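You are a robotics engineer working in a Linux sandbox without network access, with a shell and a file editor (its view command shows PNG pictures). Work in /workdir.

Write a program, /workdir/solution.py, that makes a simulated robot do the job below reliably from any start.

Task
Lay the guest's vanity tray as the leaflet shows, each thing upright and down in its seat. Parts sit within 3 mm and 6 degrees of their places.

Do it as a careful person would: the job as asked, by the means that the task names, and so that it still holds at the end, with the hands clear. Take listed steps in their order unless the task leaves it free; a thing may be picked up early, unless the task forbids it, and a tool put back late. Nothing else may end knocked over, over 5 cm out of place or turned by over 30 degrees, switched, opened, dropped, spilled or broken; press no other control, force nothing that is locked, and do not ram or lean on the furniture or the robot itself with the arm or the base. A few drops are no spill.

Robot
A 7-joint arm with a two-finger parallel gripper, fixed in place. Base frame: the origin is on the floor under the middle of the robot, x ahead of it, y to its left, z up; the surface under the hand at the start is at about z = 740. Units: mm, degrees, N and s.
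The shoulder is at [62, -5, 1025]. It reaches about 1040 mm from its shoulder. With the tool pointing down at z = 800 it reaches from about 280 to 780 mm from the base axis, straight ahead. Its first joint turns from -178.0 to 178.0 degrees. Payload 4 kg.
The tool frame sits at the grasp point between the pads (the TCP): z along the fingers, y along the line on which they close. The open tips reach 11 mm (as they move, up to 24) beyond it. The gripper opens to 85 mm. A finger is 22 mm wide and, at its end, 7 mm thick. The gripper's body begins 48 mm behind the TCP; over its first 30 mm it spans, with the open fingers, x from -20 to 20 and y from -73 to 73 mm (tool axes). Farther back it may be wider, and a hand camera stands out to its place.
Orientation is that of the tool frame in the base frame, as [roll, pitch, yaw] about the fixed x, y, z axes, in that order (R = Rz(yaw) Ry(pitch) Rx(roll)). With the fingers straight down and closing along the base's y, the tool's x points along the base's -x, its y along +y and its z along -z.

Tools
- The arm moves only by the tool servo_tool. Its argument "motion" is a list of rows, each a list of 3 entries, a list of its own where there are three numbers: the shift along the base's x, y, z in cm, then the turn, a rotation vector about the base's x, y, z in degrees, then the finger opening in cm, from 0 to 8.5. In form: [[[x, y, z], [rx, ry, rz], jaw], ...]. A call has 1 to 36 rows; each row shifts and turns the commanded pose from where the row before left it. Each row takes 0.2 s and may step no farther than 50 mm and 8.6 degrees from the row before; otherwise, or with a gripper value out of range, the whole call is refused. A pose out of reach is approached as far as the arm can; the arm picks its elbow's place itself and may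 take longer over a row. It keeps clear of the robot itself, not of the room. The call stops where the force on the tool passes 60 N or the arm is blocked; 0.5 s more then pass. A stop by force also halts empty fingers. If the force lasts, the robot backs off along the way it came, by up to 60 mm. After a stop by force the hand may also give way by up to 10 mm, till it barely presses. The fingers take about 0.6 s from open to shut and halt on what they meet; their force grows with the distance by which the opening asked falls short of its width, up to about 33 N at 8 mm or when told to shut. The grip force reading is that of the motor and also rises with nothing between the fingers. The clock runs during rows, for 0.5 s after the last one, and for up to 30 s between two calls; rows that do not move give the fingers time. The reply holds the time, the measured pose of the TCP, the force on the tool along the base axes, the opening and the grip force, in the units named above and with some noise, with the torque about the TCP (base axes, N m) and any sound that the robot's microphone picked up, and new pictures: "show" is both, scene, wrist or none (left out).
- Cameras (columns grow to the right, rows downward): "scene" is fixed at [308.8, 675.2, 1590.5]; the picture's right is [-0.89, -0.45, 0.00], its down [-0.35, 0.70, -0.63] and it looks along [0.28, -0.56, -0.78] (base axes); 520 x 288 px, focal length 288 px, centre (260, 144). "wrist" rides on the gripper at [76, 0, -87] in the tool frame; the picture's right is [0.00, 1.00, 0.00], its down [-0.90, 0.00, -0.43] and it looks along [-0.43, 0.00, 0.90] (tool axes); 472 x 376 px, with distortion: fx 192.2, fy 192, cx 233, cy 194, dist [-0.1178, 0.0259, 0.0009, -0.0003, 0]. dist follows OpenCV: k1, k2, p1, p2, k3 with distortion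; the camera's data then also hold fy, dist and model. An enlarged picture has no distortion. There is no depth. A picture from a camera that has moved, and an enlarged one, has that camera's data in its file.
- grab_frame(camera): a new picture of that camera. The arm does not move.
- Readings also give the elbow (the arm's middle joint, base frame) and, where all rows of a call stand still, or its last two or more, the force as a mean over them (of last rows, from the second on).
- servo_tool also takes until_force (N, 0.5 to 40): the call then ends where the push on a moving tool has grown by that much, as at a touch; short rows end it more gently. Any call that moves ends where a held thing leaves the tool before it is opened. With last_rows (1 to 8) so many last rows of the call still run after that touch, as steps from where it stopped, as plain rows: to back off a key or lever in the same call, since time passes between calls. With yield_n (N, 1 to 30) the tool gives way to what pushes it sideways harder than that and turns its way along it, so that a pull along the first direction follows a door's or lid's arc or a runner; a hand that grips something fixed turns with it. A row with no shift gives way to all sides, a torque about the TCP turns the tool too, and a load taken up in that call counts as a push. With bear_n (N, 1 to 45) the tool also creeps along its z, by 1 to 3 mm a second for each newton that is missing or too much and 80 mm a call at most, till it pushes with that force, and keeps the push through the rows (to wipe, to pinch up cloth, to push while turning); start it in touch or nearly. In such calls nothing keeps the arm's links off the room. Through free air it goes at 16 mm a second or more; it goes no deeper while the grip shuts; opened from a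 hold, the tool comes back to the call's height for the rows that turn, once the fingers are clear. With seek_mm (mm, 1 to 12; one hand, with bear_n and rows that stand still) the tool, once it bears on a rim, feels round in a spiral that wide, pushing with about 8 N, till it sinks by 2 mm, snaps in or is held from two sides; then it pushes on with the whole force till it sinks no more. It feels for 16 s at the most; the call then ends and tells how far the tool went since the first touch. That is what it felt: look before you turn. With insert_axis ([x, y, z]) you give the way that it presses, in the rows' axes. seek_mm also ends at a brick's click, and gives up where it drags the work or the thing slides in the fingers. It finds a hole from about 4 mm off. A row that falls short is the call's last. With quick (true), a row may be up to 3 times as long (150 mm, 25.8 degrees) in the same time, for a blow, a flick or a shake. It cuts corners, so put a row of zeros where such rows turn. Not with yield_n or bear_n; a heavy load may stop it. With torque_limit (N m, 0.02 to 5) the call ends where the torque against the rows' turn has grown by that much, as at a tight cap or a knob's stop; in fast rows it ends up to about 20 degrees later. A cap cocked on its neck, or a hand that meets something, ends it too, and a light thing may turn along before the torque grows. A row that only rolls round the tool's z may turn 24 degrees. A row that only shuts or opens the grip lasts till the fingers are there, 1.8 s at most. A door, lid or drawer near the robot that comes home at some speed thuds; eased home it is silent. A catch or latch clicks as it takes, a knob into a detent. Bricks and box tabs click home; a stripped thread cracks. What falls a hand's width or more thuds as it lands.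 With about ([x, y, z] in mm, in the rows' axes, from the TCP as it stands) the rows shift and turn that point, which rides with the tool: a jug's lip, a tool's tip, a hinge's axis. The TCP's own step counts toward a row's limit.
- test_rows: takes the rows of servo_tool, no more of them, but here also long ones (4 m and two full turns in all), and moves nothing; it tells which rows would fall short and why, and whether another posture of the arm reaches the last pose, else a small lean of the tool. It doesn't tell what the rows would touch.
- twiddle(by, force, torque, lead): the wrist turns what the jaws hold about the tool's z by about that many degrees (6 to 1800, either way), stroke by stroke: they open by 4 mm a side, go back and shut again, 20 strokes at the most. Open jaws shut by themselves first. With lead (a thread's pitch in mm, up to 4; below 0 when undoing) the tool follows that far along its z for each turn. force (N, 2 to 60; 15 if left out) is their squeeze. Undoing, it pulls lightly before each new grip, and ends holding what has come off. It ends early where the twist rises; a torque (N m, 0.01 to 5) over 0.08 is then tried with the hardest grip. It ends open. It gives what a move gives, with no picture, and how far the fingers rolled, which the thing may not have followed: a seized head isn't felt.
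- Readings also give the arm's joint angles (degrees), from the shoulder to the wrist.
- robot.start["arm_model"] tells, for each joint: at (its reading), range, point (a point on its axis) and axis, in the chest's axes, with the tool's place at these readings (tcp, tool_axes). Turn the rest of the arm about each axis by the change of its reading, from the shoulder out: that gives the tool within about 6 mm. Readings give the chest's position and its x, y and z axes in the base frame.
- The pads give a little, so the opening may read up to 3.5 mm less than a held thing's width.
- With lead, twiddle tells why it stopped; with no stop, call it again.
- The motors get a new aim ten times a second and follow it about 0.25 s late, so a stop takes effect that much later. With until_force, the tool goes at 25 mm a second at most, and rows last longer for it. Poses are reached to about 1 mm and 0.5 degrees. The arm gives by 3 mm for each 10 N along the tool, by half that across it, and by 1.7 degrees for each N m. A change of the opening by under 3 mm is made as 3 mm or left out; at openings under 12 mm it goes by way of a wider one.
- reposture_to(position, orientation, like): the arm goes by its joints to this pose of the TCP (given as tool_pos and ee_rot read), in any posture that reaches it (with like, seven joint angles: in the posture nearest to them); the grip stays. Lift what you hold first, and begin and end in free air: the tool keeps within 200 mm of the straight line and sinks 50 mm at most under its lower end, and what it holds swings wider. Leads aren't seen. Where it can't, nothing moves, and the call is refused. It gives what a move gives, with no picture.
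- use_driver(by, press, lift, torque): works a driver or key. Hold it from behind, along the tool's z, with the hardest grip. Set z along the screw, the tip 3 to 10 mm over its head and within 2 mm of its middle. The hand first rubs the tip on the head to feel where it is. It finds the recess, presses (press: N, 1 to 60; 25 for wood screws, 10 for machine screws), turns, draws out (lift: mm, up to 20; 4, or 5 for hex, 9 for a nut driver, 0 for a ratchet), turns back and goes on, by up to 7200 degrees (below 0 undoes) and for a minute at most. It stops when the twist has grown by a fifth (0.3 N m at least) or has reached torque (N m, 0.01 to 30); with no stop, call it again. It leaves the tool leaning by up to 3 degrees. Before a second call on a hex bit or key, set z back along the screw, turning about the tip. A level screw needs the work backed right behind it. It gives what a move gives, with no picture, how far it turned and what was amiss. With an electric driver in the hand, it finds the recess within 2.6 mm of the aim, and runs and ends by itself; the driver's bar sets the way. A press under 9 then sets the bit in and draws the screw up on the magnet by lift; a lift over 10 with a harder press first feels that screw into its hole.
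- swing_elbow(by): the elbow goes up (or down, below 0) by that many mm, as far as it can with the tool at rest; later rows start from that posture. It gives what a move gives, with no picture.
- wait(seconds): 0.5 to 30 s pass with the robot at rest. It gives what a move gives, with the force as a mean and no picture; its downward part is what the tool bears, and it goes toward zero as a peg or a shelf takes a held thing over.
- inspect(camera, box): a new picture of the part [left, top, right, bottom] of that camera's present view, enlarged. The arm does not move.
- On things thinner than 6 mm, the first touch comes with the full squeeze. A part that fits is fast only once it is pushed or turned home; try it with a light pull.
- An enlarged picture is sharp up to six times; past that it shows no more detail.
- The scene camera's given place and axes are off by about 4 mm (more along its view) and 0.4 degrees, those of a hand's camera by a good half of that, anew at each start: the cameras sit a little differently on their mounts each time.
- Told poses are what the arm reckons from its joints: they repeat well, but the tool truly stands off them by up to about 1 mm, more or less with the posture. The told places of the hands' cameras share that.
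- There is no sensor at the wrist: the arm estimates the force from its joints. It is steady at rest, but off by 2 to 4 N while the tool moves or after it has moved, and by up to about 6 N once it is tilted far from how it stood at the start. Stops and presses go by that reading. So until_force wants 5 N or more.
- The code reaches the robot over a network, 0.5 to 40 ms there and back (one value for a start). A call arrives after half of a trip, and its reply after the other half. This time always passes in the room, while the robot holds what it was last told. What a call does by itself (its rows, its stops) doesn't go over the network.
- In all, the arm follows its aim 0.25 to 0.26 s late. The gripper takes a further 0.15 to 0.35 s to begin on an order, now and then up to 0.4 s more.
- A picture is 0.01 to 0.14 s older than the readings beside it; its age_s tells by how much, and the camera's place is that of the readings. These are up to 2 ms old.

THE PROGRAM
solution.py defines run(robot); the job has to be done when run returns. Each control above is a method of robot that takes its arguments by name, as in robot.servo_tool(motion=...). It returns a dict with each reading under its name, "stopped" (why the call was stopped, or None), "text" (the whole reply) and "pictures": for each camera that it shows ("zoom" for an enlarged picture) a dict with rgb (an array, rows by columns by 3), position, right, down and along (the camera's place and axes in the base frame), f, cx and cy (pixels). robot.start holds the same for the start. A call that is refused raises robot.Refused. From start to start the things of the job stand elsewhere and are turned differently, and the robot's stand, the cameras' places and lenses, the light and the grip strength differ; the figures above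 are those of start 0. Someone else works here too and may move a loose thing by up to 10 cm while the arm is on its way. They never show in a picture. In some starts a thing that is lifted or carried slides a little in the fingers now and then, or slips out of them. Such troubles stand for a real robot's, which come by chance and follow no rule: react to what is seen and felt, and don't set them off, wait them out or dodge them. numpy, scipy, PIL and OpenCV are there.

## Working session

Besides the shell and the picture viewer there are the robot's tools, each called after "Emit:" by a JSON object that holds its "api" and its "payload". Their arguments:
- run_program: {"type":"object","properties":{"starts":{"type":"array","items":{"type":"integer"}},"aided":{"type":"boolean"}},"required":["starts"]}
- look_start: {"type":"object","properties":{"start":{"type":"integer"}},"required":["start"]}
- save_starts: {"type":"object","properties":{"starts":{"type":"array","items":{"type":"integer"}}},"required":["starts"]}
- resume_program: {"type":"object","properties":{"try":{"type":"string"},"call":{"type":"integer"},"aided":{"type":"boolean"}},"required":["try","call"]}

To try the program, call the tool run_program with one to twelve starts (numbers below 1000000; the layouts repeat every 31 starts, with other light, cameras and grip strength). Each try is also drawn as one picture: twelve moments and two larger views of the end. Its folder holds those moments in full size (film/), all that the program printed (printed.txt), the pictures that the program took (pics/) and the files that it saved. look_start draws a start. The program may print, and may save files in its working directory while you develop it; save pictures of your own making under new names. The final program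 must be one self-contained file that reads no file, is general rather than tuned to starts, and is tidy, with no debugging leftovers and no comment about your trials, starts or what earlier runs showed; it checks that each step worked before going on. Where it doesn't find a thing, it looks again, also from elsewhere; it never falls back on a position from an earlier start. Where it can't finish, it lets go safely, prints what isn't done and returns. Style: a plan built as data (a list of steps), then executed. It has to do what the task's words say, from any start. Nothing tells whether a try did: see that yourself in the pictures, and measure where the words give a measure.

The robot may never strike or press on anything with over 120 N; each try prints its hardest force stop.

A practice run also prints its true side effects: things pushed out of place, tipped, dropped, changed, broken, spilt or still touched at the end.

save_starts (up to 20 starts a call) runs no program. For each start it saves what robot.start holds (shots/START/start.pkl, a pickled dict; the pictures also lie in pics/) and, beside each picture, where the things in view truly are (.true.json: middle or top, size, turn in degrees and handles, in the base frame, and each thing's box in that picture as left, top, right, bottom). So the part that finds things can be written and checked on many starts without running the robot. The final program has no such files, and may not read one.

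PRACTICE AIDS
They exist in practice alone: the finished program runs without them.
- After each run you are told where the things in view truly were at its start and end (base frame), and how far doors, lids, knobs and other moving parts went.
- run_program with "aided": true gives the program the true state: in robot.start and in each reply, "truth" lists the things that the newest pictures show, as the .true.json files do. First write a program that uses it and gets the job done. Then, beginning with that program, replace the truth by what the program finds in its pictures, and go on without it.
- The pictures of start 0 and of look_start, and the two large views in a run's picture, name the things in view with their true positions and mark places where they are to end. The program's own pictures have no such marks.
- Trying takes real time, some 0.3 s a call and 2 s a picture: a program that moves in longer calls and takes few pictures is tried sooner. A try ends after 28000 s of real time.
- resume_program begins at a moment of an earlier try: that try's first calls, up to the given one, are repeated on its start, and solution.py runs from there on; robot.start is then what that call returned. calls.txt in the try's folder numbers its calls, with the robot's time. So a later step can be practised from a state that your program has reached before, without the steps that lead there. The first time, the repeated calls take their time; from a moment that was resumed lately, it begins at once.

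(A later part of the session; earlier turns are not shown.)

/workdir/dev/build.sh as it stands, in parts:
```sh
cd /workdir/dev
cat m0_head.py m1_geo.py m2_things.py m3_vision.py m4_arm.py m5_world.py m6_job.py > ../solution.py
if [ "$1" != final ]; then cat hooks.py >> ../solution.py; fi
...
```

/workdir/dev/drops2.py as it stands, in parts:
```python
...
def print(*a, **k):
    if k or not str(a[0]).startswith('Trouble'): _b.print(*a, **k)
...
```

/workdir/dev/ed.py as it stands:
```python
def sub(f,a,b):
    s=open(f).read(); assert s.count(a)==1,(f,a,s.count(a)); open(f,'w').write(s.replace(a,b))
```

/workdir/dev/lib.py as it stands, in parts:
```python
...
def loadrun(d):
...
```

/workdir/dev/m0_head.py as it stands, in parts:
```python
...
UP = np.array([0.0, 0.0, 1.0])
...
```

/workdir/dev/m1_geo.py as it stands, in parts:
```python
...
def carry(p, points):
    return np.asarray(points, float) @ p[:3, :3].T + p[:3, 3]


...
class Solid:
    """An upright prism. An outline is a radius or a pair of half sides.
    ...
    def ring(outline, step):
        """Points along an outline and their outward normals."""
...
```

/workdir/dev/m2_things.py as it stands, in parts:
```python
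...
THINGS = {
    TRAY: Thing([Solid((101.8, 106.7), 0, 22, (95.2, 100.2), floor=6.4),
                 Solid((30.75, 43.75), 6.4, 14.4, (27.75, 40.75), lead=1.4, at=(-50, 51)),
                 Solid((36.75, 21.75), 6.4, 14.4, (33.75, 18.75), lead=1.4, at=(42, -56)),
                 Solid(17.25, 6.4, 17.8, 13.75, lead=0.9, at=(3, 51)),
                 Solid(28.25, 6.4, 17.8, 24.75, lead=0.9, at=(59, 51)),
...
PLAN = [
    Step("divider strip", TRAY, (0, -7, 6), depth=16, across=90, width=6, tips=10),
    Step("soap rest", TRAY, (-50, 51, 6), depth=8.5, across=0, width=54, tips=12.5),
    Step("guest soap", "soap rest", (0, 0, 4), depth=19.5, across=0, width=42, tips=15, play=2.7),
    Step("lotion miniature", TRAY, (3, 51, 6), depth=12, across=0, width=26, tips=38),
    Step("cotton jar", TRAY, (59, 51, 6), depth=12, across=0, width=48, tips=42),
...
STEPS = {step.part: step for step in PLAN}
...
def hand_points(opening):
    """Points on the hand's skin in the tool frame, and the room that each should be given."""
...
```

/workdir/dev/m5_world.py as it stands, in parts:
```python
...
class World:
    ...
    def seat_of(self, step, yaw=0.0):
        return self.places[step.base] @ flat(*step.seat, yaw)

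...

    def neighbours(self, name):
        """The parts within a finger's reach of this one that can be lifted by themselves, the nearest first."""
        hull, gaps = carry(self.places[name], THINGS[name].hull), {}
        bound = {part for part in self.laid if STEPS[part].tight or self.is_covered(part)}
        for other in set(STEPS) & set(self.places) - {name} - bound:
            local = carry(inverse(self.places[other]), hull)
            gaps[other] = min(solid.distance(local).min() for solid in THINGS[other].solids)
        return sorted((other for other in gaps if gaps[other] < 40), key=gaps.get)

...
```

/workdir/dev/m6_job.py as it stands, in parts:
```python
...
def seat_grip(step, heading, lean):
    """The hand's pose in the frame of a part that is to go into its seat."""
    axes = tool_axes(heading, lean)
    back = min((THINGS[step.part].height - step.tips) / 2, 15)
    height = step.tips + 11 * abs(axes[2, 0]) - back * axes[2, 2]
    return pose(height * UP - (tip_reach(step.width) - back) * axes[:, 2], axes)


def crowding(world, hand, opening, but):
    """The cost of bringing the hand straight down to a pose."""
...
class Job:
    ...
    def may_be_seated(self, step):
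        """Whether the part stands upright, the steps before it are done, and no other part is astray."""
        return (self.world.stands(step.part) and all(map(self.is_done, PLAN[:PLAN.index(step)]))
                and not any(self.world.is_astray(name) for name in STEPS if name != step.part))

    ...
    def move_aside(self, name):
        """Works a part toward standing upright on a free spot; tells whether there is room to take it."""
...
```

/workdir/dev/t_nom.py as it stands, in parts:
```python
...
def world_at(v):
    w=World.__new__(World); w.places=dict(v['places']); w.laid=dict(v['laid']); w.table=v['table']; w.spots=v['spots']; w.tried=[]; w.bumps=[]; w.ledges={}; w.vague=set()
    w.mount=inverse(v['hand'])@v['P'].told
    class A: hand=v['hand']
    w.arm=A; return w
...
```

```bash
cd /workdir/dev; head -300 m6_job.py
```

```text
# ---------------------------------------------------------------- choosing a grasp

CORNERS = [flat(42, -47, 22, 45), flat(-42, 47, 22, 45)]    # in the tray's frame: its rim bears a strip laid there


@dataclass
class Grasp:
    grip: np.ndarray    # the hand's pose in the part's frame
    width: float        # the part's width between the fingers
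    opening: float      # the opening on the way down
    target: np.ndarray  # the part's pose when it is let go; None if it is to be tipped over in the fingers


def seat_grip(step, heading, lean):
    """The hand's pose in the frame of a part that is to go into its seat."""
    axes = tool_axes(heading, lean)
    back = min((THINGS[step.part].height - step.tips) / 2, 15)
    height = step.tips + 11 * abs(axes[2, 0]) - back * axes[2, 2]
    return pose(height * UP - (tip_reach(step.width) - back) * axes[:, 2], axes)


def crowding(world, hand, opening, but):
    """The cost of bringing the hand straight down to a pose."""
    if not in_reach(hand) or not in_reach(at_height(hand, TRAVEL_Z)):
        return np.inf
    points, margins = hand_points(opening)
    points = carry(hand, points)
    room = world.room(np.vstack([points + rise * UP for rise in (0, 15, 35, 60)]), but)
    gap, wound = (room - np.tile(margins, 4)).min(), abs(twist(hand))
    return max(6 - gap, 0) + 20 * max(-gap, 0) + 100 * (room.min() < 0) + wound / 60 + max(wound - 100, 0) / 10


def best_opening(world, hand, width, but):
    """The cost of taking a part with the hand at this pose, and the opening for it."""
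    options = []
    for extra, risk in ((24, 0), (12, 2.4), (6, 12)):
        opening = min(width + extra, 85)
        options.append((crowding(world, hand, opening, but) + risk, opening))
    return min(options)


def is_obstructed(world, hand, width, opening, name):
    """Whether the finger tips would meet something else while they close on a part."""
    swept = np.vstack([tip_points(hand, gap) for gap in np.linspace(width, opening, 4)])
    return world.room(swept, [name]).min() < 0


def grasp_for_seat(world, step):
    """The grasp with the most room at both ends, the least lean and the best view of the seat; None if none will do."""
    thing, place = THINGS[step.part], world.places[step.part]
    headings = (step.across - 90, step.across + 90) if thing.period else range(0, 360, 15)
    seat = world.seat_of(step)
    foot = carry(seat, Solid.ring(thing.solids[0].outline, 8)[0] + (step.depth + 1) * UP)
    screens = {name: p for name, p in world.places.items() if name not in (step.part, step.base)}
    options = []
    for lean in (0, 5, 10, 15, 20, 25, 30, 35, -10, -20):
        takes, puts = [], []
        for heading in headings:
            grip = seat_grip(step, heading, lean)
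            takes.append((*best_opening(world, place @ grip, step.width, [step.part]), heading))
            hidden = hidden_from((seat @ grip @ world.mount)[:3, 3], foot, screens).mean()
            puts.append((crowding(world, seat @ grip, step.width + 8, [step.part, step.base]) + 15 * hidden, heading))
        (take_cost, opening, heading), (put_cost, put_heading) = min(takes), min(puts)
        grasp = Grasp(seat_grip(step, heading, lean), step.width, opening, world.seat_of(step, put_heading - heading))
        options.append((take_cost + put_cost + abs(lean) / 3, grasp))
    cost, grasp = min(options, key=lambda pair: pair[0])
    return grasp if cost < 60 else None


def resting_place(world, name, grip, width, leans, budget=np.inf):
    """The cost and the pose of the best free spot for a part in this grip; `leans` gives each lean of the hand its cost."""
    thing, options = THINGS[name], [(budget, None)]
    source = (world.places[name] if name in world.places else world.arm.hand)[:3, 3]
    for (x, y, z), border in world.spots:
        bother = np.hypot(x - source[0], y - source[1]) / 100 + abs(np.hypot(x, y) - 560) / 30
        bother += 4 * sum(np.hypot(x - point[0], y - point[1]) < 60 for point in world.tried)
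        if z == TABLE_Z and not thing.period:
            bother += 3 + max(170 - inset(world.table, np.array([x, y])), 0) / 10     # it might roll off
        for lean, penalty in leans.items():
            least = penalty + bother + abs(wrap(lean)) / 10
            for turned in range(-135, 136, 45) if abs(wrap(lean)) <= 75 and least - 5 < options[-1][0] else ():
                axes = tool_axes(bearing(flat(x, y, z)) + turned, lean) @ grip[:3, :3].T
                target = thing.resting(x, y, z, axes)
                cost = least + 5 * unit(target[:2, 3]) @ axes[:2, 2]
                cost += 20 * np.any(thing.solids[0].distance(carry(inverse(target), border)) < 5)
                if cost < options[-1][0] and world.room(carry(target, thing.hull) + 15 * UP, [name]).min() > 10:
                    cost += crowding(world, target @ grip, min(width + 12, 85), [name])
                    if cost < options[-1][0]:
                        options.append((cost, target))
    return options[-1]


def holds_on(solid):
    """The points on a solid that the fingers may close round: its middle, and toward the ends of its longest side."""
    halves = np.array([*np.broadcast_to(solid.outline, 2), (solid.z1 - solid.z0) / 2])
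    along = halves.argmax() if not np.isscalar(solid.outline) else 2
    reach = min(halves[along] - 5, 40)
    return [(solid.z0 + solid.z1) / 2 * UP + side * reach * np.eye(3)[along] for side in ((0, -1, 1) if reach > 3 else (0,))]


def pinches_of(thing):
    """Ways to pinch a part: the solid (None for both ends), the point, the width, the axes, and the leans at release."""
    for solid, heading in product(thing.solids[-2:], range(0, 360, 90 if thing.period else 30)):
        width = 2 * np.broadcast_to(solid.outline, 2)[int(heading % 180 == 0)]
        steady = [tilt for tilt in (15, 30, 45, 60) if tilt < 0.75 * thing.tipping(heading)]
        tilts = {0: 0, 90: 45, -90: 45, **{side * tilt: 10 + tilt / 2 for tilt in steady for side in (1, -1)}}
        for centre, lean in product(holds_on(solid), range(-180, 180, 15)):
            yield solid, centre, width, tool_axes(heading, lean), {lean + tilt: cost for tilt, cost in tilts.items()}
    for side, lean in product((90, -90), range(-180, 180, 90 if thing.period else 15)):
        yield None, thing.middle, thing.height, turn(side, 0, 0) @ tool_axes(0, lean), {0: 60}


def grips_on(thing, place):
    """The grips from above on a part that lies so, each with its width, its cost, and the leans at release."""
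    for solid, centre, width, axes, leans in pinches_of(thing):
        _, slope, steepness = place[2, :3] @ axes
        if width > 82 or steepness > -0.45 or abs(slope) > 0.65:
            continue
        body = (thing.hull - centre) @ axes
        behind = -body[(np.abs(body[:, 0]) < 20) & (np.abs(body[:, 1]) > width / 2 - 5), 2].min(initial=0)
        awkward = 10 * (1 + steepness) + 20 * abs(slope) + 150 / width + np.linalg.norm(centre - thing.middle) / 4
        for back in (14, 9, 5, 2, -width / 12):
            grip = pose(centre - (tip_reach(width) - back) * axes[:, 2], axes)
            fingers = carry(grip, hand_points(width)[0])
            if behind + back < FINGER_LENGTH and all(solid in (other, None) or other.distance(fingers).min() > 1
                                                     for other in thing.solids):
                yield grip, width, awkward + 14 - back, leans


def grasp_for_table(world, name):
    """A grasp that takes a part from wherever it lies to a free spot, upright or a step nearer to that."""
    place, options = world.places[name], [(160, None)]
    for grip, width, cost, leans in sorted(grips_on(THINGS[name], place), key=lambda take: take[2]):
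        hand = place @ grip
        ease = min((penalty for lean, penalty in leans.items() if abs(wrap(lean)) <= 75), default=np.inf)
        if (cost + ease > options[-1][0] or lowest_tip(hand, width) < world.ledges.get(name, 0)
                or is_obstructed(world, hand, width, min(width + 6, 85), name)):
            continue
        tightness, opening = best_opening(world, hand, width, [])
        cost += tightness + crowding(world, hand, width, [name])
        if not is_obstructed(world, hand, width, opening, name):
            bother, target = resting_place(world, name, grip, width, leans, options[-1][0] - cost)
            if target is not None:
                options.append((cost + bother, Grasp(grip, width, opening, target)))
    return options[-1][1]


def across_corner(world, name, grip, width):
    """The pose of a thin part, held by its edges, on the rim across a free corner of the tray; None if there is none."""
    thing, options = THINGS[name], [(60, None)]
    for corner, flipped in product(CORNERS, (0, 180)):
        place = world.places[TRAY] @ corner
        axes = turn(0, 0, yaw_of(place) + flipped) @ turn(-90 * np.sign(grip[1, 2]), 0, 0)
        target = thing.resting(*place[:3, 3], axes)
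        untried = all(np.linalg.norm(point - place[:3, 3]) > 30 for point in world.tried)
        if untried and world.room(carry(target, thing.hull) + 3 * UP, [name]).min() > 0:
            options.append((crowding(world, target @ grip, width + 12, [name]), target))
    return min(options, key=lambda pair: pair[0])[1]


def grasp_by_edges(world, name, place):
    """The cost of a grasp across the long edges of a thin part that lies on its face, and the grasp if one will do.

    The very tips hold it poorly, so where they cannot reach past its underside, it is first taken to where they can.
    """
    middle, options = carry(place, THINGS[name].middle), [(85, None)]
    for side, past in product((1, -1), (6, -1)):
        axes = tool_axes(yaw_of(place) + 90 - 90 * side, side * np.degrees(np.arcsin(place[2, 0])))
        body = (carry(place, THINGS[name].hull) - middle) @ axes
        width = np.ptp(body[:, 1])
        hand = pose(middle + (body[:, 2].max() + past - tip_reach(width)) * axes[:, 2], axes)
        cost, opening = best_opening(world, hand, width, [name])
        cost += crowding(world, hand, width, [name]) if past > 0 else 25
        if cost < options[-1][0]:
            grip = inverse(place) @ hand
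            options.append((cost, Grasp(grip, width, opening, None if past > 0 else across_corner(world, name, grip, width))))
    return options[-1]


def way_out(world, name, clutter):
    """The shift by a free way that leaves the most room at the edges of a part on its face; None if there is none."""
    thing, options = THINGS[name], [(85, None)]
    for length, heading in product((15, 30, 50, 80, 120), range(0, 360, 15)):
        shift = turn(0, 0, heading) @ [length, 0, 0]
        way = [shifted(world.places[name], share * shift) for share in (0.25, 0.5, 0.75, 1)]
        swept = np.any([thing.solids[0].distance(carry(inverse(place), clutter)) < 0 for place in way], 0)
        fingers = carry(way[-1], [-10 * UP, (thing.height + 10) * UP])
        gap = np.linalg.norm(clutter[:, None] - fingers, axis=-1).min(initial=25)
        cost = 3 * swept.sum() + 3 * (25 - gap) + length / 15
        if cost < options[-1][0] and all(world.room(carry(place, thing.hull) + 2 * UP, [name]).min() > 0 for place in way):
            cost += grasp_by_edges(world, name, way[-1])[0]
            if cost < options[-1][0]:
                options.append((cost, shift))
    return options[-1][1]


def pointing_at(point):
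    """The hand's pose with the shut finger tips on a point, as upright as the reach allows."""
    leans = [tool_axes(bearing(pose(point)), lean) for lean in (0, 5, 10, 15, 20)]
    hands = [pose(point - tip_reach(0) * axes[:, 2], axes) for axes in leans]
    return next(filter(in_reach, hands), hands[-1])


# ---------------------------------------------------------------- the job

THIN = 10.0     # a part thinner than this shows the camera only its edge, and hides how it slides in the fingers


class Job:
    def __init__(self, robot):
        self.arm = Arm(robot)
        self.world = World(robot, self.arm)
        self.part = None        # the part that was taken last
        self.tries = dict.fromkeys(STEPS, 12)
        self.pressed = set()    # the tight parts that have been pressed home
        self.unchecked = False  # whether a part has been taken since the whole tray was checked

    def approach(self, name, grasp):
        """Brings the open fingers down round a part, looking again on the way; tells whether it stayed in its place."""
        arm, world, planned = self.arm, self.world, self.world.places[name]
        hand = planned @ grasp.grip
        clear = carry(planned, THINGS[name].hull)[:, 2].max() - lowest_tip(hand, grasp.opening) + 8
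        arm.withdraw()
        arm.jaw = grasp.opening
        for rise in (max(TRAVEL_Z - hand[2, 3], clear), clear):
            hand = world.places[name] @ grasp.grip
            arm.go(at_height(hand, hand[2, 3] + rise))
            before = world.middle_of(name)
            world.sight(name)
            change = inverse(planned) @ world.places[name]
            if np.linalg.norm(change[:3, 3]) > 14 or np.linalg.norm(rotvec(change[:3, :3])) > 12:
                return False
        if np.linalg.norm(world.middle_of(name) - before) > 3:
            return False
        hand = world.places[name] @ grasp.grip
        if arm.miss(shifted(hand, clear * UP)) > 2.5:
            arm.go(shifted(hand, clear * UP), 10)
        if arm.glide(hand, 5, until_force=8) and arm.miss(hand) > 3:
            world.bumps += list(tip_points(arm.hand, arm.opening))
            world.vague.add(name)
            raise Mishap(f"the fingers met something on the way to the {name}")
        return True

    def take(self, name, grasp):
        """Closes the fingers, which centre and square the part, and checks that they hold it."""
        arm, world = self.arm, self.world
        arm.grip(grasp.width - 10)
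        if arm.opening > grasp.width + 2:
            world.ledges[name] = min(lowest_tip(arm.hand, arm.opening) + 6, RIM_Z)
        if not -4.5 < arm.opening - grasp.width <= 2:
            world.bumps += list(tip_points(arm.hand, arm.opening))
            world.vague.add(name)
            raise Mishap(f"the fingers did not close on the {name}")
        off = inverse(world.places.pop(name) @ grasp.grip) @ arm.hand
        self.part, arm.held = name, inverse(grasp.grip @ pose(off[:3, 3] * [1, 0, 1], turn(0, rotvec(off[:3, :3])[1], 0)))
        world.laid.pop(name, None)
        self.pressed.discard(name)
        world.bumps, world.ledges = [], {}
        self.unchecked = True

    def carry_over(self, goal, least):
        """Carries the held part to at least so far above a pose of the hand, round tall things rather than over them."""
        arm, world = self.arm, self.world
        points = np.vstack([carry(arm.held, THINGS[self.part].hull), hand_points(arm.opening)[0]])
        lowest = max(arm.hand[2, 3] + 25, goal[2, 3] + least)
        aside = unit(np.cross(UP, (goal - arm.aim)[:3, 3]))
        choices = product([lowest, *np.arange(lowest + 8, 1000, 8)], (0, -50, 50, -90, 90), (0.4, 0.15))
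        for z, detour, early in sorted(choices, key=lambda choice: choice[0] + abs(choice[1]) / 3):
            stops = [at_height(arm.aim, z), at_height(goal, z)]
            if detour:
                stops.insert(1, shifted(arm.way(*stops)[0](early), detour * aside))
                if not in_reach(stops[1]) or inset(world.table, stops[1][:3, 3]) < 100:
                    continue
            legs = [arm.way(start, end)[0] for start, end in zip(stops, stops[1:])]
            if all(world.room(carry(at(share), points)).min() > 18 for at in legs for share in np.linspace(0, 1, 40)):
                break
        else:
            stops = [at_height(arm.aim, 1000), at_height(goal, 1000)]
        arm.go(stops[0], 15)
        for stop in stops[1:]:
            arm.go(stop, 28)

    def let_go(self):
        """Opens the fingers and draws them up clear of the part."""
        arm = self.arm
        place, arm.held = arm.hand @ arm.held, None
        self.world.places[self.part] = place
        arm.grip(arm.opening + 10)
        if arm.opening > arm.jaw + 2:
            arm.grip(arm.opening + 10)
        top = carry(place, THINGS[self.part].hull)[:, 2].max()
        arm.rise_to(arm.hand[2, 3] + top - lowest_tip(arm.hand, arm.opening) + 15, 12)
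        arm.jaw = 85.0

    def set_down(self, target):
        """Sets the held part down on a free spot."""
        arm = self.arm
        goal = target @ inverse(arm.held)
        self.world.tried.append(target[:3, 3])
        try:
```

```bash
cd /workdir/dev; tail -n +301 m6_job.py
```

```text
            self.carry_over(goal, 25)
            arm.go(shifted(goal, 15 * UP), 12, until_force=10)
        except Mishap:
            self.world.tried += 10 * [target[:3, 3]]
            raise
        arm.press(goal, 6)
        if arm.opening < THIN:
            self.let_sink(goal)
        self.let_go()
        self.world.vague.add(self.part)

    def free_hand(self):
        """Gets rid of what the fingers hold without dropping it, and lifts the hand."""
        arm = self.arm
        if arm.held is not None:
            arm.withdraw()
            grip = inverse(arm.held)
            lean = np.degrees(np.arctan2(grip[2, 0], -grip[2, 2])) if abs(grip[2, 1]) < 0.7 else 0
            target = resting_place(self.world, self.part, grip, arm.opening, {lean: 0, lean + 90: 45, lean - 90: 45})[1]
            if target is None:
                arm.glide(shifted(arm.aim, (TABLE_Z - arm.aim[2, 3]) * UP), 5, until_force=8)
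                self.let_go()
                self.world.vague.add(self.part)
            else:
                self.set_down(target)
        elif arm.hand[2, 3] < TRAVEL_Z - 20:
            arm.grip(max(arm.opening + 10, arm.jaw))
        arm.withdraw()
        arm.jaw = 85.0

    def tip_over(self, step):
        """Changes from a thin part's edges to its faces: the fingers point upward, and it falls onto the lower one."""
        arm, by_edges = self.arm, self.arm.held
        outward, axes = flat(0, 0, 0, bearing(arm.hand)), tool_axes(-90 if by_edges[1, 2] * by_edges[2, 2] > 0 else 90)
        hanging = outward @ pose((560, 0, 1020), axes)
        arm.rise_to(TRAVEL_Z, 15)
        arm.go(hanging, 28, within_mm=10)
        arm.go(outward @ pose((780, 0, 1100), turn(0, -115, 0) @ axes), 15, within_mm=10)
        arm.held = None
        arm.grip(arm.opening + 8)
        arm.grip(0)
        if arm.opening > step.width / 2:
            arm.held = inverse(pose(tip_reach(step.width) * UP, tool_axes(0))) if arm.opening < THIN else by_edges
        arm.go(hanging, 15, within_mm=10)

    def measure_held(self, picture, taken):
        """Measures how the part sits in the fingers: as it was taken, slid down, or slid and turned."""
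        name, hand = self.part, self.arm.hand
        guesses = [(0, (1.2, 0.6, 0.6, 0, 0, 0.3), 0), (4, (3, 0.6, 5, 0, 0, 0.3), 0.03), (8, (4, 1, 6, 1, 6, 1), 0.15)]
        if self.arm.opening < THIN:
            guesses = [(0, (0, 0.6, 0, 0, 0, 0.5), 0)]
        fits = [(fit_edges([picture], name, shifted(hand @ taken, -slid * UP), spread, self.world.places, hand), doubt)
                for slid, spread, doubt in guesses]
        fit = max(fits, key=lambda pair: pair[0].score - pair[1])[0]
        if fit.quality < 0.4:
            raise Mishap(f"the {name} does not show in the fingers")
        self.arm.held = inverse(hand) @ fit.pose

    def aim(self, step, taken):
        """Measures the held part and the tray in one picture; gives the hand's pose that seats the part."""
        arm, world, thing = self.arm, self.world, THINGS[step.part]
        both = [carry(place, thing.hull) for place in (arm.hand @ arm.held, world.seat_of(step))]
        picture = world.look_at(np.vstack(both), 40)
        self.measure_held(picture, taken)
        world.places[step.part] = arm.hand @ arm.held
        there = world.measure(picture, TRAY, 2) or world.measure(picture, TRAY, 6)
        yaw = yaw_of(inverse(world.seat_of(step)) @ world.places.pop(step.part))
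        if not there or world.is_tray_creeping():
            raise Mishap("the tray does not stay in its place")
        return world.seat_of(step, np.round(yaw / thing.period) * thing.period if thing.period else yaw) @ inverse(arm.held)

    def line_up(self, step, taken):
        """Hovers just over the seat till the held part is in line with it; gives the hand's pose that seats the part."""
        arm, goal = self.arm, self.aim(step, taken)
        for _ in range(3):
            arm.glide(shifted(goal, (step.depth + (10 if step.width < THIN else 5)) * UP), 5, until_force=10)
            goal = self.aim(step, taken)
            if arm.miss(shifted(goal, (arm.hand - goal)[2, 3] * UP)) < 1.2:
                break
        return goal

    def put(self, step, grasp):
        """Brings the held part over its seat, lines it up, and lowers it till it is down."""
        arm, taken = self.arm, self.arm.held
        self.carry_over(grasp.target @ inverse(taken), step.depth + 14)
        for attempt in range(4):
            goal = self.line_up(step, taken)
            tips = tip_points(goal, arm.opening)
            spare = min((rise for rise in np.arange(0, 9, 0.5) if self.world.room(tips + rise * UP).min() > 1), default=9)
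            if spare:
                arm.glide(shifted(goal, spare * UP), 2.5, until_force=8)
            else:
                arm.press(goal, 8)
            if (arm.hand - goal)[2, 3] > spare + 2:
                goal = self.aim(step, taken)
                short = (arm.hand - goal)[2, 3] - spare
                if 2 < short < step.depth - 2:
                    arm.press(shifted(arm.aim, -short * UP), 15)
                elif short > 2 and attempt:
                    arm.feel_in(10)
            short = (arm.hand - goal)[2, 3] - spare
            if short < (step.depth - 3 if step.width < THIN or step.tight or attempt == 3 else 2.2):
                if spare > 2:
                    self.let_sink(goal)
                return
            arm.rise_to(goal[2, 3] + step.depth + 8, 5)
        raise Mishap(f"the {step.part} does not go into its seat")

    def let_sink(self, goal):
        """Lets a part drop the last bit between the fingers, and squares it with a second pinch."""
        arm = self.arm
        seat, width, arm.held = goal @ arm.held, arm.opening, None
        arm.grip(width + 6)
        arm.grip(width - 3)
        arm.held = inverse(arm.hand) @ seat

    def tamp(self, step, point, force):
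        """Presses with the shut finger tips on a point of a part, given from the middle of its seat."""
        arm, seat = self.arm, self.world.seat_of(step)
        goal = pointing_at(seat[:3, 3] + point)
        clear = seat[2, 3] + THINGS[step.part].height + tip_reach(0) + 15
        arm.grip(0)
        arm.go(at_height(goal, clear), 15)
        arm.glide(shifted(goal, 2 * UP), 4, until_force=10)
        arm.bear_down(goal, force)
        arm.rise_to(clear)
        arm.jaw = 85.0

    def press_home(self, step):
        """Presses a tight part home by its knob, and again while it stands high: on its high side if it is cocked."""
        world, thing = self.world, THINGS[step.part]
        brim, place = thing.solids[1], world.seat_of(step)
        for _ in range(4):
            if tilt_of(place) < 2.5:
                self.tamp(step, thing.height * UP, 40)
            else:
                self.tamp(step, brim.z1 * UP - brim.outline * unit(place[:3, 2] * [1, 1, 0]), 25)
            place = world.fit_freely(world.review([step]), step).pose
            if step.part not in world.places or not 1.3 < world.rise_of(step, place) < step.depth:
                break
        self.pressed.add(step.part)

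    def wants_pressing(self, step):
        """Whether a tight part sits in the mouth of its seat, and has not been pressed home yet."""
        world, name = self.world, step.part
        return (step.tight and name not in self.pressed and name in world.places and world.has_seat(step)
                and world.rise_of(step, world.places[name]) < step.depth)

    def is_done(self, step):
        return step.part in self.world.laid and not self.wants_pressing(step)

    def agenda(self):
        """The steps left to do. Those whose parts are astray come first, and take turns."""
        def urgency(step):
            return self.world.is_astray(step.part) * (1 + self.tries[step.part] + 2 * (step.part == self.part))
        return sorted((step for step in PLAN if not self.is_done(step)), key=urgency, reverse=True)

    def may_be_seated(self, step):
        """Whether the part stands upright, the steps before it are done, and no other part is astray."""
        return (self.world.stands(step.part) and all(map(self.is_done, PLAN[:PLAN.index(step)]))
                and not any(self.world.is_astray(name) for name in STEPS if name != step.part))

    def centre(self, step, released):
        """While a part sits off the middle of a roomy seat, pinches it, slides it there, and looks again."""
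        arm, world = self.arm, self.world
        for _ in range(3):
            seat = world.seat_of(step)
            off = (world.places.get(step.part, seat) - seat)[:3, 3]
            if step.play < 2 or abs(off[2]) > 1 or not 1.2 < np.linalg.norm(off) < 5:
                return
            arm.jaw = step.width + 10
            arm.go(at_height(released, TRAVEL_Z))
            arm.go(shifted(released, 20 * UP), 20)
            if arm.glide(released, 5, until_force=8) and arm.miss(released) > 3:
                raise Mishap(f"the fingers met something on the way to the {step.part}")
            arm.grip(step.width - 3)
            arm.glide(shifted(arm.aim, -off), until_force=8)
            released = arm.aim
            arm.grip(step.width + 10)
            arm.rise_to(released[2, 3] + 25, 12)
            arm.jaw = 85.0
            world.review([step])

    def slide_clear(self, name):
        """Draws a part that lies on its face into the open, with the shut finger tips on it; tells whether it could."""
        arm, world = self.arm, self.world
        world.bumps, world.ledges = [], {}
        shift = way_out(world, name, world.clutter_round(name))
        if shift is None:
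            return False
        middle = world.middle_of(name) + STEPS[name].width / 2 * UP
        start, end = pointing_at(middle), pointing_at(middle + shift)
        arm.jaw = 0.0
        arm.go(at_height(start, TRAVEL_Z))
        arm.go(shifted(start, 10 * UP), 20, until_force=10)
        world.vague.add(name)
        arm.drag(start, end, 8)
        world.places[name] = shifted(world.places[name], (arm.hand - start)[:3, 3] * [1, 1, 0])
        arm.withdraw()
        arm.jaw = 85.0
        return True

    def move_aside(self, name):
        """Works a part toward standing upright on a free spot; tells whether there is room to take it."""
        world = self.world
        if name in world.vague:
            world.trace(name)
        on_its_face = STEPS[name].width < THIN and abs(world.places[name][2, 1]) > 0.64
        grasp = grasp_by_edges(world, name, world.places[name])[1] if on_its_face else grasp_for_table(world, name)
        if on_its_face and (grasp is None or name in world.ledges):
            return self.slide_clear(name)
        if grasp and self.approach(name, grasp):
            self.take(name, grasp)
            if grasp.target is None:
                self.tip_over(STEPS[name])
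                self.free_hand()
            else:
                self.set_down(grasp.target)
        elif grasp:
            world.vague.add(name)
        return grasp is not None

    def fetch(self, step):
        """Takes a part to its seat and checks it there, or first stands it up or makes room for it."""
        world, name = self.world, step.part
        grasp = grasp_for_seat(world, step) if self.may_be_seated(step) else None
        if grasp is None:
            if not any(self.move_aside(part) for part in [name, *world.neighbours(name)]):
                world.vague.add(name)
                world.bumps, world.ledges = [], {}
                raise Mishap(f"there is no room to take the {name}")
        elif self.approach(name, grasp):
            self.take(name, grasp)
            self.put(step, grasp)
            released = self.arm.aim
            self.let_go()
            world.laid[name] = inverse(world.places[TRAY]) @ world.places[name]
            if not self.wants_pressing(step):
                world.review([step])
                self.centre(step, released)

    def lay(self, step):
        """Works on a step till it is done, or till its part stands ready and another step has to come first."""
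        world, name = self.world, step.part
        self.tries[name] -= 1
        for _ in range(16):
            if name not in world.places:
                raise Mishap(f"the {name} does not show")
            if name in world.vague:
                world.trace(name)
                world.accept(step)
            elif self.wants_pressing(step):
                self.press_home(step)
            else:
                self.fetch(step)
            if self.is_done(step) or (not world.is_astray(name) and self.agenda()[0] is not step):
                return
        raise Mishap(f"the {name} could not be seated")

    def attempt(self, action, *arguments):
        """Runs an action, and tells whether it went without a mishap."""
        try:
            action(*arguments)
        except (Mishap, self.arm.robot.Refused, LookupError, ValueError, cv2.error) as mishap:
            print(f"Trouble: {mishap}.")
            return False
        return True

    def afresh(self, action):
        """Runs an action with the hand free, a few times if need be; tells whether it worked."""
        return any(self.attempt(self.free_hand) and self.attempt(action) for _ in range(5))


def run(robot):
    job = Job(robot)
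    world = job.world
    ready = job.afresh(world.survey)
    while ready:
        agenda = job.agenda()
        if agenda and job.tries[agenda[0].part] and not world.is_tray_creeping():
            worked = job.attempt(job.lay, agenda[0])
        elif job.unchecked:
            job.unchecked = False
            worked = job.attempt(world.review, [step for step in PLAN if step.part in world.laid])
        else:
            break
        ready = worked or job.afresh(world.take_stock)
    job.afresh(job.arm.park)
    undone = [step.part for step in PLAN if not job.is_done(step)]
    print(f"Not laid: {', '.join(undone)}." if undone else "The tray is laid.")
```

```bash
cd /workdir/dev; cat t_nom.py; cat hooks.py; cat drops2.py; cat cyc.py; ls ../runs | tail -8
```

```text
from lib import *
import sys
def world_at(v):
    w=World.__new__(World); w.places=dict(v['places']); w.laid=dict(v['laid']); w.table=v['table']; w.spots=v['spots']; w.tried=[]; w.bumps=[]; w.ledges={}; w.vague=set()
    w.mount=inverse(v['hand'])@v['P'].told
    class A: hand=v['hand']
    w.arm=A; return w
if __name__=='__main__':
  R={}
  for d in sorted(glob.glob('/workdir/runs/'+sys.argv[1]+'*')):
    try: L=loadrun(d.split('/')[-1])
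    except Exception: continue
    seen=set()
    for i,v in enumerate(L):
        if v['stack']==['lay','approach'] and v['fits']:
            n=v['fits'][0][0]
            if n in seen or n not in v['places']: continue
            seen.add(n); w=world_at(v); st=STEPS[n]; g=grasp_for_seat(w,st)
            if g is None: print(d,n,'none'); continue
            f=lambda hand,op,but: w.room(carry(hand,hand_points(op)[0]),but).min()
            R.setdefault(n,[]).append((f(w.places[n]@g.grip,g.opening,[n]),f(w.places[n]@g.grip,g.width,[n]),f(g.target@g.grip,st.width+8,[n,st.base])))
  for n in R: print(n,len(R[n]),np.round(np.min(R[n],0),1),np.round(np.median(R[n],0),1))


# ======== development hooks
import pickle as _pk, time as _tm
_LOG = []; _F = open('dbg.txt', 'w'); _ST = {'t': 0, 'truth': {}, 'n': 0, 'job': None}
def _p(*a):
    print(*a, file=_F); _F.flush()
def _r(v, n=1): return np.round(np.asarray(v, float), n).tolist()
def _ps(p): return f"{_r(p[:3,3])} yaw {yaw_of(p):.1f} tilt {tilt_of(p):.1f}"
def _truth(r):
    j = _ST['job']
    for t in r.get('truth') or []:
        n = t['name']; o = _ST['truth'].get(n); held = j is not None and j.arm.held is not None and j.part == n
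        if o and (np.abs(np.subtract(o['centre'], t['centre'])).max() > 1.5 or abs(o['tilt'] - t['tilt']) > 1):
            small = np.abs(np.subtract(o['centre'], t['centre'])).max() < 8 and t['tilt'] < 3
            _p('      TRUTH' if held or small else '      MOVED', n, t['centre'], 'yaw', t['yaw'], 'tilt', t['tilt'], t['foot_top_z'], 'was', o['centre'])
        _ST['truth'][n] = t
        if held and np.linalg.norm(np.subtract(t['centre'], _ST['hand'][:3, 3])) < 45:
            c = carry(inverse(_ST['hand']), t['centre']); o = _ST.get('inhand')
            if o is not None and o[0] == n and np.linalg.norm(c - o[1]) > 2.2: _p('      SLID', n, _r(c - o[1]), 'tilt', t['tilt'], 'was', o[2])
            _ST['inhand'] = (n, c, t['tilt'])
    if j is not None and j.arm.held is None: _ST['inhand'] = None
class _Rob:
    def __init__(s, r): s.r = r; s.start = r.start; s.Refused = r.Refused; _truth(r.start)
    def __getattr__(s, k):
        def f(**kw):
            r = getattr(s.r, k)(**kw); _ST['n'] += 1
            if 'tool_pos' in r:
                m = kw.get('motion'); _ST['hand'] = pose(r['tool_pos'], Rotation.from_euler('xyz', r['ee_rot'], degrees=True).as_matrix())
                _p(f"  #{_ST['n']} t={r['t']:.0f}", len(m) if m else k, *[f'{a[:5]}={b}' for a, b in kw.items() if a != 'motion' and m], _r(r['tool_pos']), _r(r['ee_rot']), 'F', _r(r['force']), 'op', r['opening'], 'J' + ','.join(str(int(a)) for a in r['joint angles']), (r['stopped'] or '')[:17], r.get('sound') or '')
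                if 'out of reach' in r['text']: _p('      STOP short', r['text'].split('out of reach')[1][:130].split('\n')[0])
                if k == 'reposture_to': _p('   NOTE reposture')
                if r['stopped'] and 'as much as was asked' not in r['stopped']: _p('      STOP', r['stopped'])
            else:
                _p(f"  #{_ST['n']} pic", len(_LOG))
                j = _ST['job']; a = j.arm; w = j.world
                _LOG.append(dict(pic=list(r['pictures'].values())[0], cam=kw['camera'], hand=a.hand, opening=a.opening, truth=r.get('truth'), places=dict(w.places), laid=dict(w.laid), held=a.held, part=j.part, offset=w.wrist.offset, tint=w.wrist.tint, fits=[], n=_ST['n'], stack=list(_ST['stack']), spots=list(w.spots), table=w.table))
            _truth(r)
            return r
        return f
_fit0 = fit_edges
def fit_edges(pictures, name, guess, spread, others, frame=None):
    f = _fit0(pictures, name, guess, spread, others, frame)
    if not _ST.get('quiet'):
        d = inverse(guess) @ f.pose
        _p(f"      fit {name} {tuple(round(float(s),1) if s%1 else int(s) for s in spread)} q={f.quality:.2f}/{f.score:.2f} {_ps(f.pose)} by {_r((f.pose-guess)[:3,3])}")
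        for v in _LOG[::-1]:
            if any(v['pic']['rgb'] is p.rgb for p in pictures):
                v['fits'].append((name, f.pose, f.quality, guess, tuple(spread), dict(others), frame))
    return f
_spot0 = spot
def spot(picture, name, *a, **k):
    _ST['quiet'] = 1; r = _spot0(picture, name, *a, **k); _ST['quiet'] = 0
    if r and r[0][0] > 0.9: _p(f"      spot {name} {r[0][0]:.2f} {_ps(r[0][1])}")
    return r
_ST['stack'] = []
def _wrapped(f, name):
    def g(*a, **k):
        _p(name, *[x.part if isinstance(x, Step) else x for x in a if isinstance(x, (Step, str))])
        _ST['stack'].append(name); n0 = _ST['n']
        try: r = f(*a, **k)
        except Mishap as m:
            if not getattr(m, 'seen', 0): _p('MISHAP', name, m); m.seen = 1
            raise
        finally: _ST['stack'].pop()
        if name == 'centre':
            if _ST['n'] > n0: _p('   NOTE centred', _ST['n'] - n0, 'calls')
        elif isinstance(r, (bool, np.bool_)) and not r: _p('   NOTE', name, 'false', *[x.part if isinstance(x, Step) else x for x in a if isinstance(x, (Step, str))])
        if name == 'way_out': _p('   NOTE way out', None if r is None else _r(r))
        if name.startswith('grasp'): _p('   NOTE no grasp' if r is None else f"   {'NOTE' if name[-1]=='e' else '->'} lean {np.degrees(np.arctan2(r.grip[2,0],-r.grip[2,2])):.0f} opening {r.opening} target {'' if r.target is None else _ps(r.target)}")
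        return r
    return g
for _c, _ns in ((World, ('survey', 'take_stock', 'trace', 'review', 'seated')), (Job, ('approach', 'take', 'put', 'let_go', 'lay', 'set_down', 'free_hand', 'tip_over', 'move_aside', 'tamp', 'press_home', 'slide_clear', 'let_sink', 'centre'))):
    for _n in _ns: setattr(_c, _n, _wrapped(getattr(_c, _n), _n))
grasp_for_seat = _wrapped(grasp_for_seat, 'grasp_for_seat'); grasp_for_table = _wrapped(grasp_for_table, 'grasp_for_table'); way_out = _wrapped(way_out, 'way_out')
_init0 = Job.__init__
def _init(self, robot): _init0(self, robot); _ST['job'] = self
Job.__init__ = _init
_run0 = run
def run(robot):
    t = _tm.process_time()
    try: _run0(_Rob(robot))
    finally:
        _p('END cpu', round(_tm.process_time() - t, 1))
        for v in _LOG:
            v['pic'] = dict(v['pic']); v['pic']['rgb'] = cv2.imencode('.png', v['pic']['rgb'])[1]
        _pk.dump(_LOG, open('log.pkl', 'wb'))


# ======== development: the fingers open on purpose somewhere along the carry, to practise the recovery
_DROP = dict(parts=(), times=3, seed=0, low=0.3, only=None)
_put1 = Job.put
def _put(self, step, grasp):
    arm, name = self.arm, step.part
    if 'rng' not in _ST: _ST['rng'] = np.random.default_rng(int(abs(self.world.places[TRAY][0, 3]) * 7 + _DROP['seed'])); _ST['dropped'] = {}
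    rng = _ST['rng']
    if not any(n in name for n in _DROP['parts']) or _ST['dropped'].get(name, 0) >= _DROP['times']:
        return _put1(self, step, grasp)
    _ST['dropped'][name] = _ST['dropped'].get(name, 0) + 1
    go0, stops = arm.go, []
    arm.go = lambda goal, *a, **k: stops.append(goal)
    try: self.carry_over(grasp.target @ inverse(arm.held), step.depth + 14)
    finally: del arm.go
    share, moving = min(rng.uniform(_DROP['low'], 1.05), 1), rng.random() < 0.6
    arm.go(stops[0], 15); goal = stops[-1]
    if len(stops) > 2:
        a, b = (np.linalg.norm((q - p)[:3, 3]) for p, q in zip(stops, stops[1:])); s = share * (a + b)
        if s < a: goal, share = stops[1], s / a
        else: arm.go(stops[1], 28); share = (s - a) / b
    if True:
        at, angle = arm.way(arm.aim, goal); length = np.linalg.norm((goal - arm.aim)[:3, 3]); n = max(length / 28, angle / 7.5, 3)
        arm.held = None; self.tries[name] = 11
        if moving:
            shares = np.arange(1, int(share * n) + 1) / n; poses = [at(s) for s in shares] or [arm.aim]
            rows = [[((b - a)[:3, 3] / 10).tolist(), rotvec(b[:3, :3] @ a[:3, :3].T).tolist(), arm.jaw / 10] for a, b in zip([arm.aim] + poses, poses)][:36]
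            arm.jaw = min(arm.opening + 5, 85)
            for r in rows[-3:]: r[2] = arm.jaw / 10
            arm.read(arm.robot.servo_tool(motion=rows)); arm.aim = arm.hand
        else:
            go0(at(share), 28, within_mm=10); arm.grip(arm.opening + 4)
        arm.send([arm.aim] * 3)
        _p('   NOTE DROP', name, 'share %.2f' % share, 'moving' if moving else 'still')
        raise Mishap('.')
Job.put = _put
_lay1 = Job.lay
def _lay(self, step):
    if _DROP['only'] and all(map(self.is_done, PLAN[:_DROP['only']])): raise SystemError('enough')
    return _lay1(self, step)
Job.lay = _lay
import builtins as _b
def print(*a, **k):
    if k or not str(a[0]).startswith('Trouble'): _b.print(*a, **k)
_run1 = run
def run(robot):
    try: _run1(robot)
    except SystemError: print('enough')
# one line per practice drop: where it landed, what the recovery did
import sys,glob,re
for pat in sys.argv[1:]:
  for f in sorted(glob.glob('/workdir/runs/'+pat+'*/dbg.txt')):
    txt=open(f).read(); parts=txt.split('   NOTE DROP ')[1:]; print(f[14:-8],open(f[:-7]+'printed.txt').read().strip().split('\n')[-1][:40])
    for k,p in enumerate(parts):
        L=p.split('\n'); name=L[0].split(' share')[0]; ev=[]; land=None; pic=None
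        for l in [x for x in txt.split('   NOTE DROP ')[k].split('\n')[-12:] if 'MOVED '+name in x or 'TRUTH '+name in x]+L[1:]:
            if ' pic ' in l and pic is None: pic=l.split()[-1]
            if 'MOVED' in l or 'TRUTH' in l:
                m=re.match(r'\s*\w+ (.*?) \[(.*?)\] yaw \S+ tilt (\d+)',l)
                if m.group(1)==name:
                    if not ev: land='z%d t%s'%(float(m.group(2).split(',')[2]),m.group(3))
                elif 'MOVED' in l and int(m.group(3))>8 and not any(e=='A:'+m.group(1).split()[1] for e in ev): ev.append('!'+m.group(1).split()[1])
            elif l.startswith('MISHAP') and not l.endswith(' .'): ev.append('['+re.sub(r'\b(the|fingers|on|to|of|is|be|its|from|there)\b ?','',l.split(' ',2)[2].replace(name,''))[:22].strip()+']')
            elif l.startswith('move_aside'): ev.append('a' if name in l else 'A:'+l.split()[2])
            elif l.startswith('slide_clear'): ev.append('slide')
            elif l.startswith('tip_over'): ev.append('tip')
            elif l.startswith('put '+name): ev.append('OK'); break
            elif l.startswith('lay ') and name not in l and any(name.split()[1] in x for x in ()) : pass
        out=[]
        for e in ev:
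            if out and out[-1][0]==e: out[-1][1]+=1
            else: out.append([e,1])
        print('   ',name.split()[1][:6],'#'+str(pic),land,' '.join(e+('x%d'%n if n>1 else '') for e,n in out)[:260])
059_start161
059_start164
059_start167
059_start170
060_start161
060_start167
060_start170
060_start173
```

```bash
cd /workdir/dev; cat lib.py; cat > t_ng.py <<'E'
from t_nom import *
L=loadrun('060_start173')
for i in (105,110,115,120):
    v=L[i]; w=world_at(v); st=STEPS['guest soap']
    print(i,v['stack'],{k:np.round(p[:3,3]).tolist() for k,p in w.places.items()}, list(w.laid))
v=L[110]; w=world_at(v); step=STEPS['guest soap']; seat=w.seat_of(step)
for lean in (0,10,20,-10):
  for heading in (-90,90):
    grip=seat_grip(step,heading,lean); hand=seat@grip
    pts,m=hand_points(step.width+8)
    room=w.room(carry(hand,pts),[step.part,step.base])
    print(lean,heading,round(crowding(w,hand,step.width+8,[step.part,step.base]),1),room.min().round(1),pts[room.argmin()].round(0))
E
python3 t_ng.py
```

```text
import glob,pickle,time
for _f in ('m0_head','m1_geo','m2_things','m3_vision','m4_arm','m5_world','m6_job'):
    exec(compile(open(f'/workdir/dev/{_f}.py').read(),f'/workdir/dev/{_f}.py','exec'))
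def draw(pic,items,others={},k=2):
    im=cv2.resize(pic.rgb[:,:,::-1],None,fx=k,fy=k,interpolation=cv2.INTER_CUBIC)
    for n,p in items:
        P,uv,nn=pic.edges(n,p,{a:b for a,b in others.items() if a!=n})
        if len(P)==0: continue
        o,s=pic.ridges(uv,nn,4,3); ok=(s*np.exp(-.5*(o/.8)**2)).max(1)>.2
        for a,g in zip(uv,ok): cv2.circle(im,tuple(np.round((a+.5)*k-.5).astype(int)),1 if k>1 else 0,(0,255,0) if g else (0,0,255),-1)
    return im
def grid(ims,cols,out):
    h=max(i.shape[0] for i in ims); w=max(i.shape[1] for i in ims); M=np.zeros((h*((len(ims)+cols-1)//cols),w*cols,3),np.uint8)
    for k,i in enumerate(ims): M[k//cols*h:k//cols*h+i.shape[0],k%cols*w:k%cols*w+i.shape[1]]=i
    cv2.imwrite('/workdir/v/'+out,M)
def load6(f):
    L=pickle.load(open(f,'rb')); T={t['name']:t for v in L for t in v['truth']}
    cams={'scene':Camera('scene',L[0]['pic']),'wrist':Camera('wrist',L[1]['pic'])}
    P=[(v['tag'],Picture(cams[v['cam']],v['pic'],pose(v['p'],v['R']),v['opening'])) for v in L]
    return P,{n:flat(*t['centre'][:2],t['foot_top_z'][0],t['yaw']) for n,t in T.items()}

def loadrun(d):
    L=pickle.load(open(f'/workdir/runs/{d}/log.pkl','rb')); P=[]
    for v in L:
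        v['pic']['rgb']=cv2.imdecode(v['pic']['rgb'],1)
        c=Camera(v['cam'],v['pic'])
        if v['cam']=='wrist': c.offset=v['offset']; c.tint=v['tint']
        v['P']=Picture(c,v['pic'],v['hand'],v['opening'])
        v['T']={t['name']:t for t in v['truth'] or []}
    return L
105 ['lay', 'move_aside', 'approach'] {'leaflet': [875.0, 190.0, 744.0], 'pumice stone': [580.0, -173.0, 735.0], 'rinsing cup': [737.0, -118.0, 738.0], 'jar stopper': [656.0, -223.0, 742.0], 'vanity tray': [647.0, 87.0, 740.0], 'divider strip': [641.0, 85.0, 746.0], 'soap rest': [690.0, 143.0, 746.0], 'guest soap': [692.0, 141.0, 750.0], 'lotion miniature': [698.0, 91.0, 746.0], 'cotton jar': [589.0, 390.0, 744.0]} ['divider strip', 'soap rest', 'lotion miniature']
110 ['lay', 'move_aside', 'approach'] {'leaflet': [875.0, 190.0, 744.0], 'pumice stone': [580.0, -173.0, 735.0], 'rinsing cup': [737.0, -118.0, 738.0], 'jar stopper': [656.0, -223.0, 742.0], 'vanity tray': [647.0, 87.0, 740.0], 'divider strip': [641.0, 85.0, 746.0], 'soap rest': [690.0, 143.0, 746.0], 'lotion miniature': [698.0, 91.0, 746.0], 'cotton jar': [589.0, 390.0, 744.0], 'guest soap': [485.0, -45.0, 740.0]} ['divider strip', 'soap rest', 'lotion miniature']
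115 ['lay', 'trace'] {'leaflet': [875.0, 190.0, 744.0], 'pumice stone': [580.0, -173.0, 735.0], 'rinsing cup': [737.0, -118.0, 738.0], 'jar stopper': [656.0, -223.0, 742.0], 'vanity tray': [647.0, 87.0, 740.0], 'divider strip': [641.0, 85.0, 746.0], 'soap rest': [690.0, 143.0, 746.0], 'lotion miniature': [698.0, 91.0, 746.0], 'cotton jar': [589.0, 390.0, 744.0], 'guest soap': [485.0, -45.0, 740.0]} ['divider strip', 'soap rest', 'lotion miniature']
120 ['lay', 'trace'] {'leaflet': [875.0, 190.0, 744.0], 'pumice stone': [580.0, -173.0, 735.0], 'rinsing cup': [737.0, -118.0, 738.0], 'jar stopper': [656.0, -223.0, 742.0], 'vanity tray': [647.0, 87.0, 740.0], 'divider strip': [641.0, 85.0, 746.0], 'soap rest': [690.0, 143.0, 746.0], 'lotion miniature': [698.0, 91.0, 746.0], 'cotton jar': [589.0, 390.0, 744.0], 'guest soap': [525.0, -391.0, 745.0]} ['divider strip', 'soap rest', 'lotion miniature']
0 -90 inf -5.3 [  0. -49. -17.]
0 90 322.1 -5.3 [  0.  49. -17.]
10 -90 inf -6.6 [ 10. -55. -29.]
10 90 343.2 -6.3 [ 10.  55. -29.]
20 -90 inf -3.8 [ 20. -55. -29.]
20 90 298.3 -4.2 [ 10.  55. -29.]
-10 -90 inf -6.3 [-10. -55. -29.]
-10 90 350.4 -6.6 [-10.  55. -29.]
```

```bash
cd /workdir/dev; mkdir -p old/c11; cp m?_*.py old/c11/; cat > /tmp/e1.py <<'E'
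import sys; sys.path.insert(0,'/workdir/dev')
from ed import sub
sub('m5_world.py','''    def neighbours(self, name):
        """The parts within a finger's reach of this one that can be lifted by themselves, the nearest first."""
        hull, gaps = carry(self.places[name], THINGS[name].hull), {}''','''    def neighbours(self, name, place):
        """The parts within a finger's reach of one at this pose that can be lifted by themselves, the nearest first."""
        hull, gaps = carry(place, THINGS[name].hull), {}''')
sub('m6_job.py','''def crowding(world, hand, opening, but):''','''def headings_of(step):
    return (step.across - 90, step.across + 90) if THINGS[step.part].period else range(0, 360, 15)


def crowding(world, hand, opening, but):''')
sub('m6_job.py','''def grasp_for_seat(world, step):''','''def crowding_at_seat(world, step, grip):
    return crowding(world, world.seat_of(step) @ grip, step.width + 8, [step.part, step.base])


def crowders_of(world, step):
    """The parts of later steps that stand round a seat, if they leave the fingers no room there."""
    grips = (seat_grip(step, heading, lean) for lean in LEANS for heading in headings_of(step))
    if any(crowding_at_seat(world, step, grip) < 35 for grip in grips):
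        return []
    return [part for part in world.neighbours(step.part, world.seat_of(step)) if PLAN.index(STEPS[part]) > PLAN.index(step)]


def grasp_for_seat(world, step):''')
sub('m6_job.py','''    thing, place = THINGS[step.part], world.places[step.part]
    headings = (step.across - 90, step.across + 90) if thing.period else range(0, 360, 15)
    seat = world.seat_of(step)
    foot = carry(seat, Solid.ring(thing.solids[0].outline, 8)[0] + (step.depth + 1) * UP)''','''    place, seat = world.places[step.part], world.seat_of(step)
    foot = carry(seat, Solid.ring(THINGS[step.part].solids[0].outline, 8)[0] + (step.depth + 1) * UP)''')
sub('m6_job.py','''    for lean in (0, 5, 10, 15, 20, 25, 30, 35, -10, -20):
        takes, puts = [], []
        for heading in headings:''','''    for lean in LEANS:
        takes, puts = [], []
        for heading in headings_of(step):''')
sub('m6_job.py','''            puts.append((crowding(world, seat @ grip, step.width + 8, [step.part, step.base]) + 15 * hidden, heading))''','''            puts.append((crowding_at_seat(world, step, grip) + 15 * hidden, heading))''')
sub('m6_job.py','''CORNERS = [''','''LEANS = (0, 5, 10, 15, 20, 25, 30, 35, -10, -20)            # of the hand, for a part that goes to its seat
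CORNERS = [''')
sub('m6_job.py','''        world, name = self.world, step.part
        grasp = grasp_for_seat(world, step) if self.may_be_seated(step) else None
        if grasp is None:
            if not any(self.move_aside(part) for part in [name, *world.neighbours(name)]):''','''        world, name, due = self.world, step.part, self.may_be_seated(step)
        grasp = grasp_for_seat(world, step) if due else None
        if grasp is None:
            crowders = crowders_of(world, step) if due else []
            if not any(map(self.move_aside, [*crowders, name, *world.neighbours(name, world.places[name])])):''')
E
python3 /tmp/e1.py; cat > t_ng.py <<'E'
from t_nom import *
L=loadrun('060_start173')
v=L[110]; w=world_at(v); step=STEPS['guest soap']
print(crowders_of(w,step))
# every step against every state of the tray: who crowds whom
import sys
for d in sorted(glob.glob('/workdir/runs/05[0-6]*'))[:40:3]:
    try: L=loadrun(d.split('/')[-1])
    except Exception as e: continue
    v=L[-1]; w=world_at(v)
    if len(w.laid)<8: continue
    out=[]
    for st in PLAN:
        w2=world_at(v); w2.laid.pop(st.part); w2.places.pop(st.part)
        for s in PLAN:
            if s.base==st.part: w2.laid.pop(s.part); w2.places.pop(s.part)
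        c=min(crowding_at_seat(w2,st,seat_grip(st,h,l)) for l in LEANS for h in headings_of(st))
        out.append(f"{st.part.split()[1]}:{c:.0f}{[p.split()[1][:3] for p in crowders_of(w2,st)] or ''}")
    print(d[-12:],*out)
E
python3 t_ng.py
```

```text
['lotion miniature']
```

```bash
cd /workdir/dev; ls ../runs | sed 's/_start.*//' | uniq -c | tail -15; sed -i "s#05\[0-6\]\*'))\[:40:3\]#05[0-9]*'))#; s#except Exception as e: continue#except Exception as e: continue#" t_ng.py; ls ../runs/055*/ | head -20
```

```text
      1 046
      1 047
      6 048
      6 049
      6 050
     12 051
     10 052
      9 053
      1 054
      1 055
      1 056
      6 057
      4 058
      4 059
      4 060
calls.txt
dbg.txt
film
film.png
log.pkl
pics
printed.txt
solution.py
```

```bash
cd /workdir/dev; sed -i "s#05\[0-9\]\*#051*#" t_ng.py; python3 t_ng.py; ls -la ../runs/051*/log.pkl ../runs/050*/log.pkl 2>&1 | head
```

```text
['lotion miniature']
ls: cannot access '../runs/051*/log.pkl': No such file or directory
-rw-r--r-- 1 agent agent  7653622 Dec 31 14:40 ../runs/050_start1/log.pkl
-rw-r--r-- 1 agent agent  6788660 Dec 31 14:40 ../runs/050_start12/log.pkl
-rw-r--r-- 1 agent agent  6450438 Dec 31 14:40 ../runs/050_start18/log.pkl
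-rw-r--r-- 1 agent agent  7332433 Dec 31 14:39 ../runs/050_start23/log.pkl
-rw-r--r-- 1 agent agent 10678398 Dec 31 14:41 ../runs/050_start27/log.pkl
-rw-r--r-- 1 agent agent  7640682 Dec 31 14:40 ../runs/050_start7/log.pkl
```

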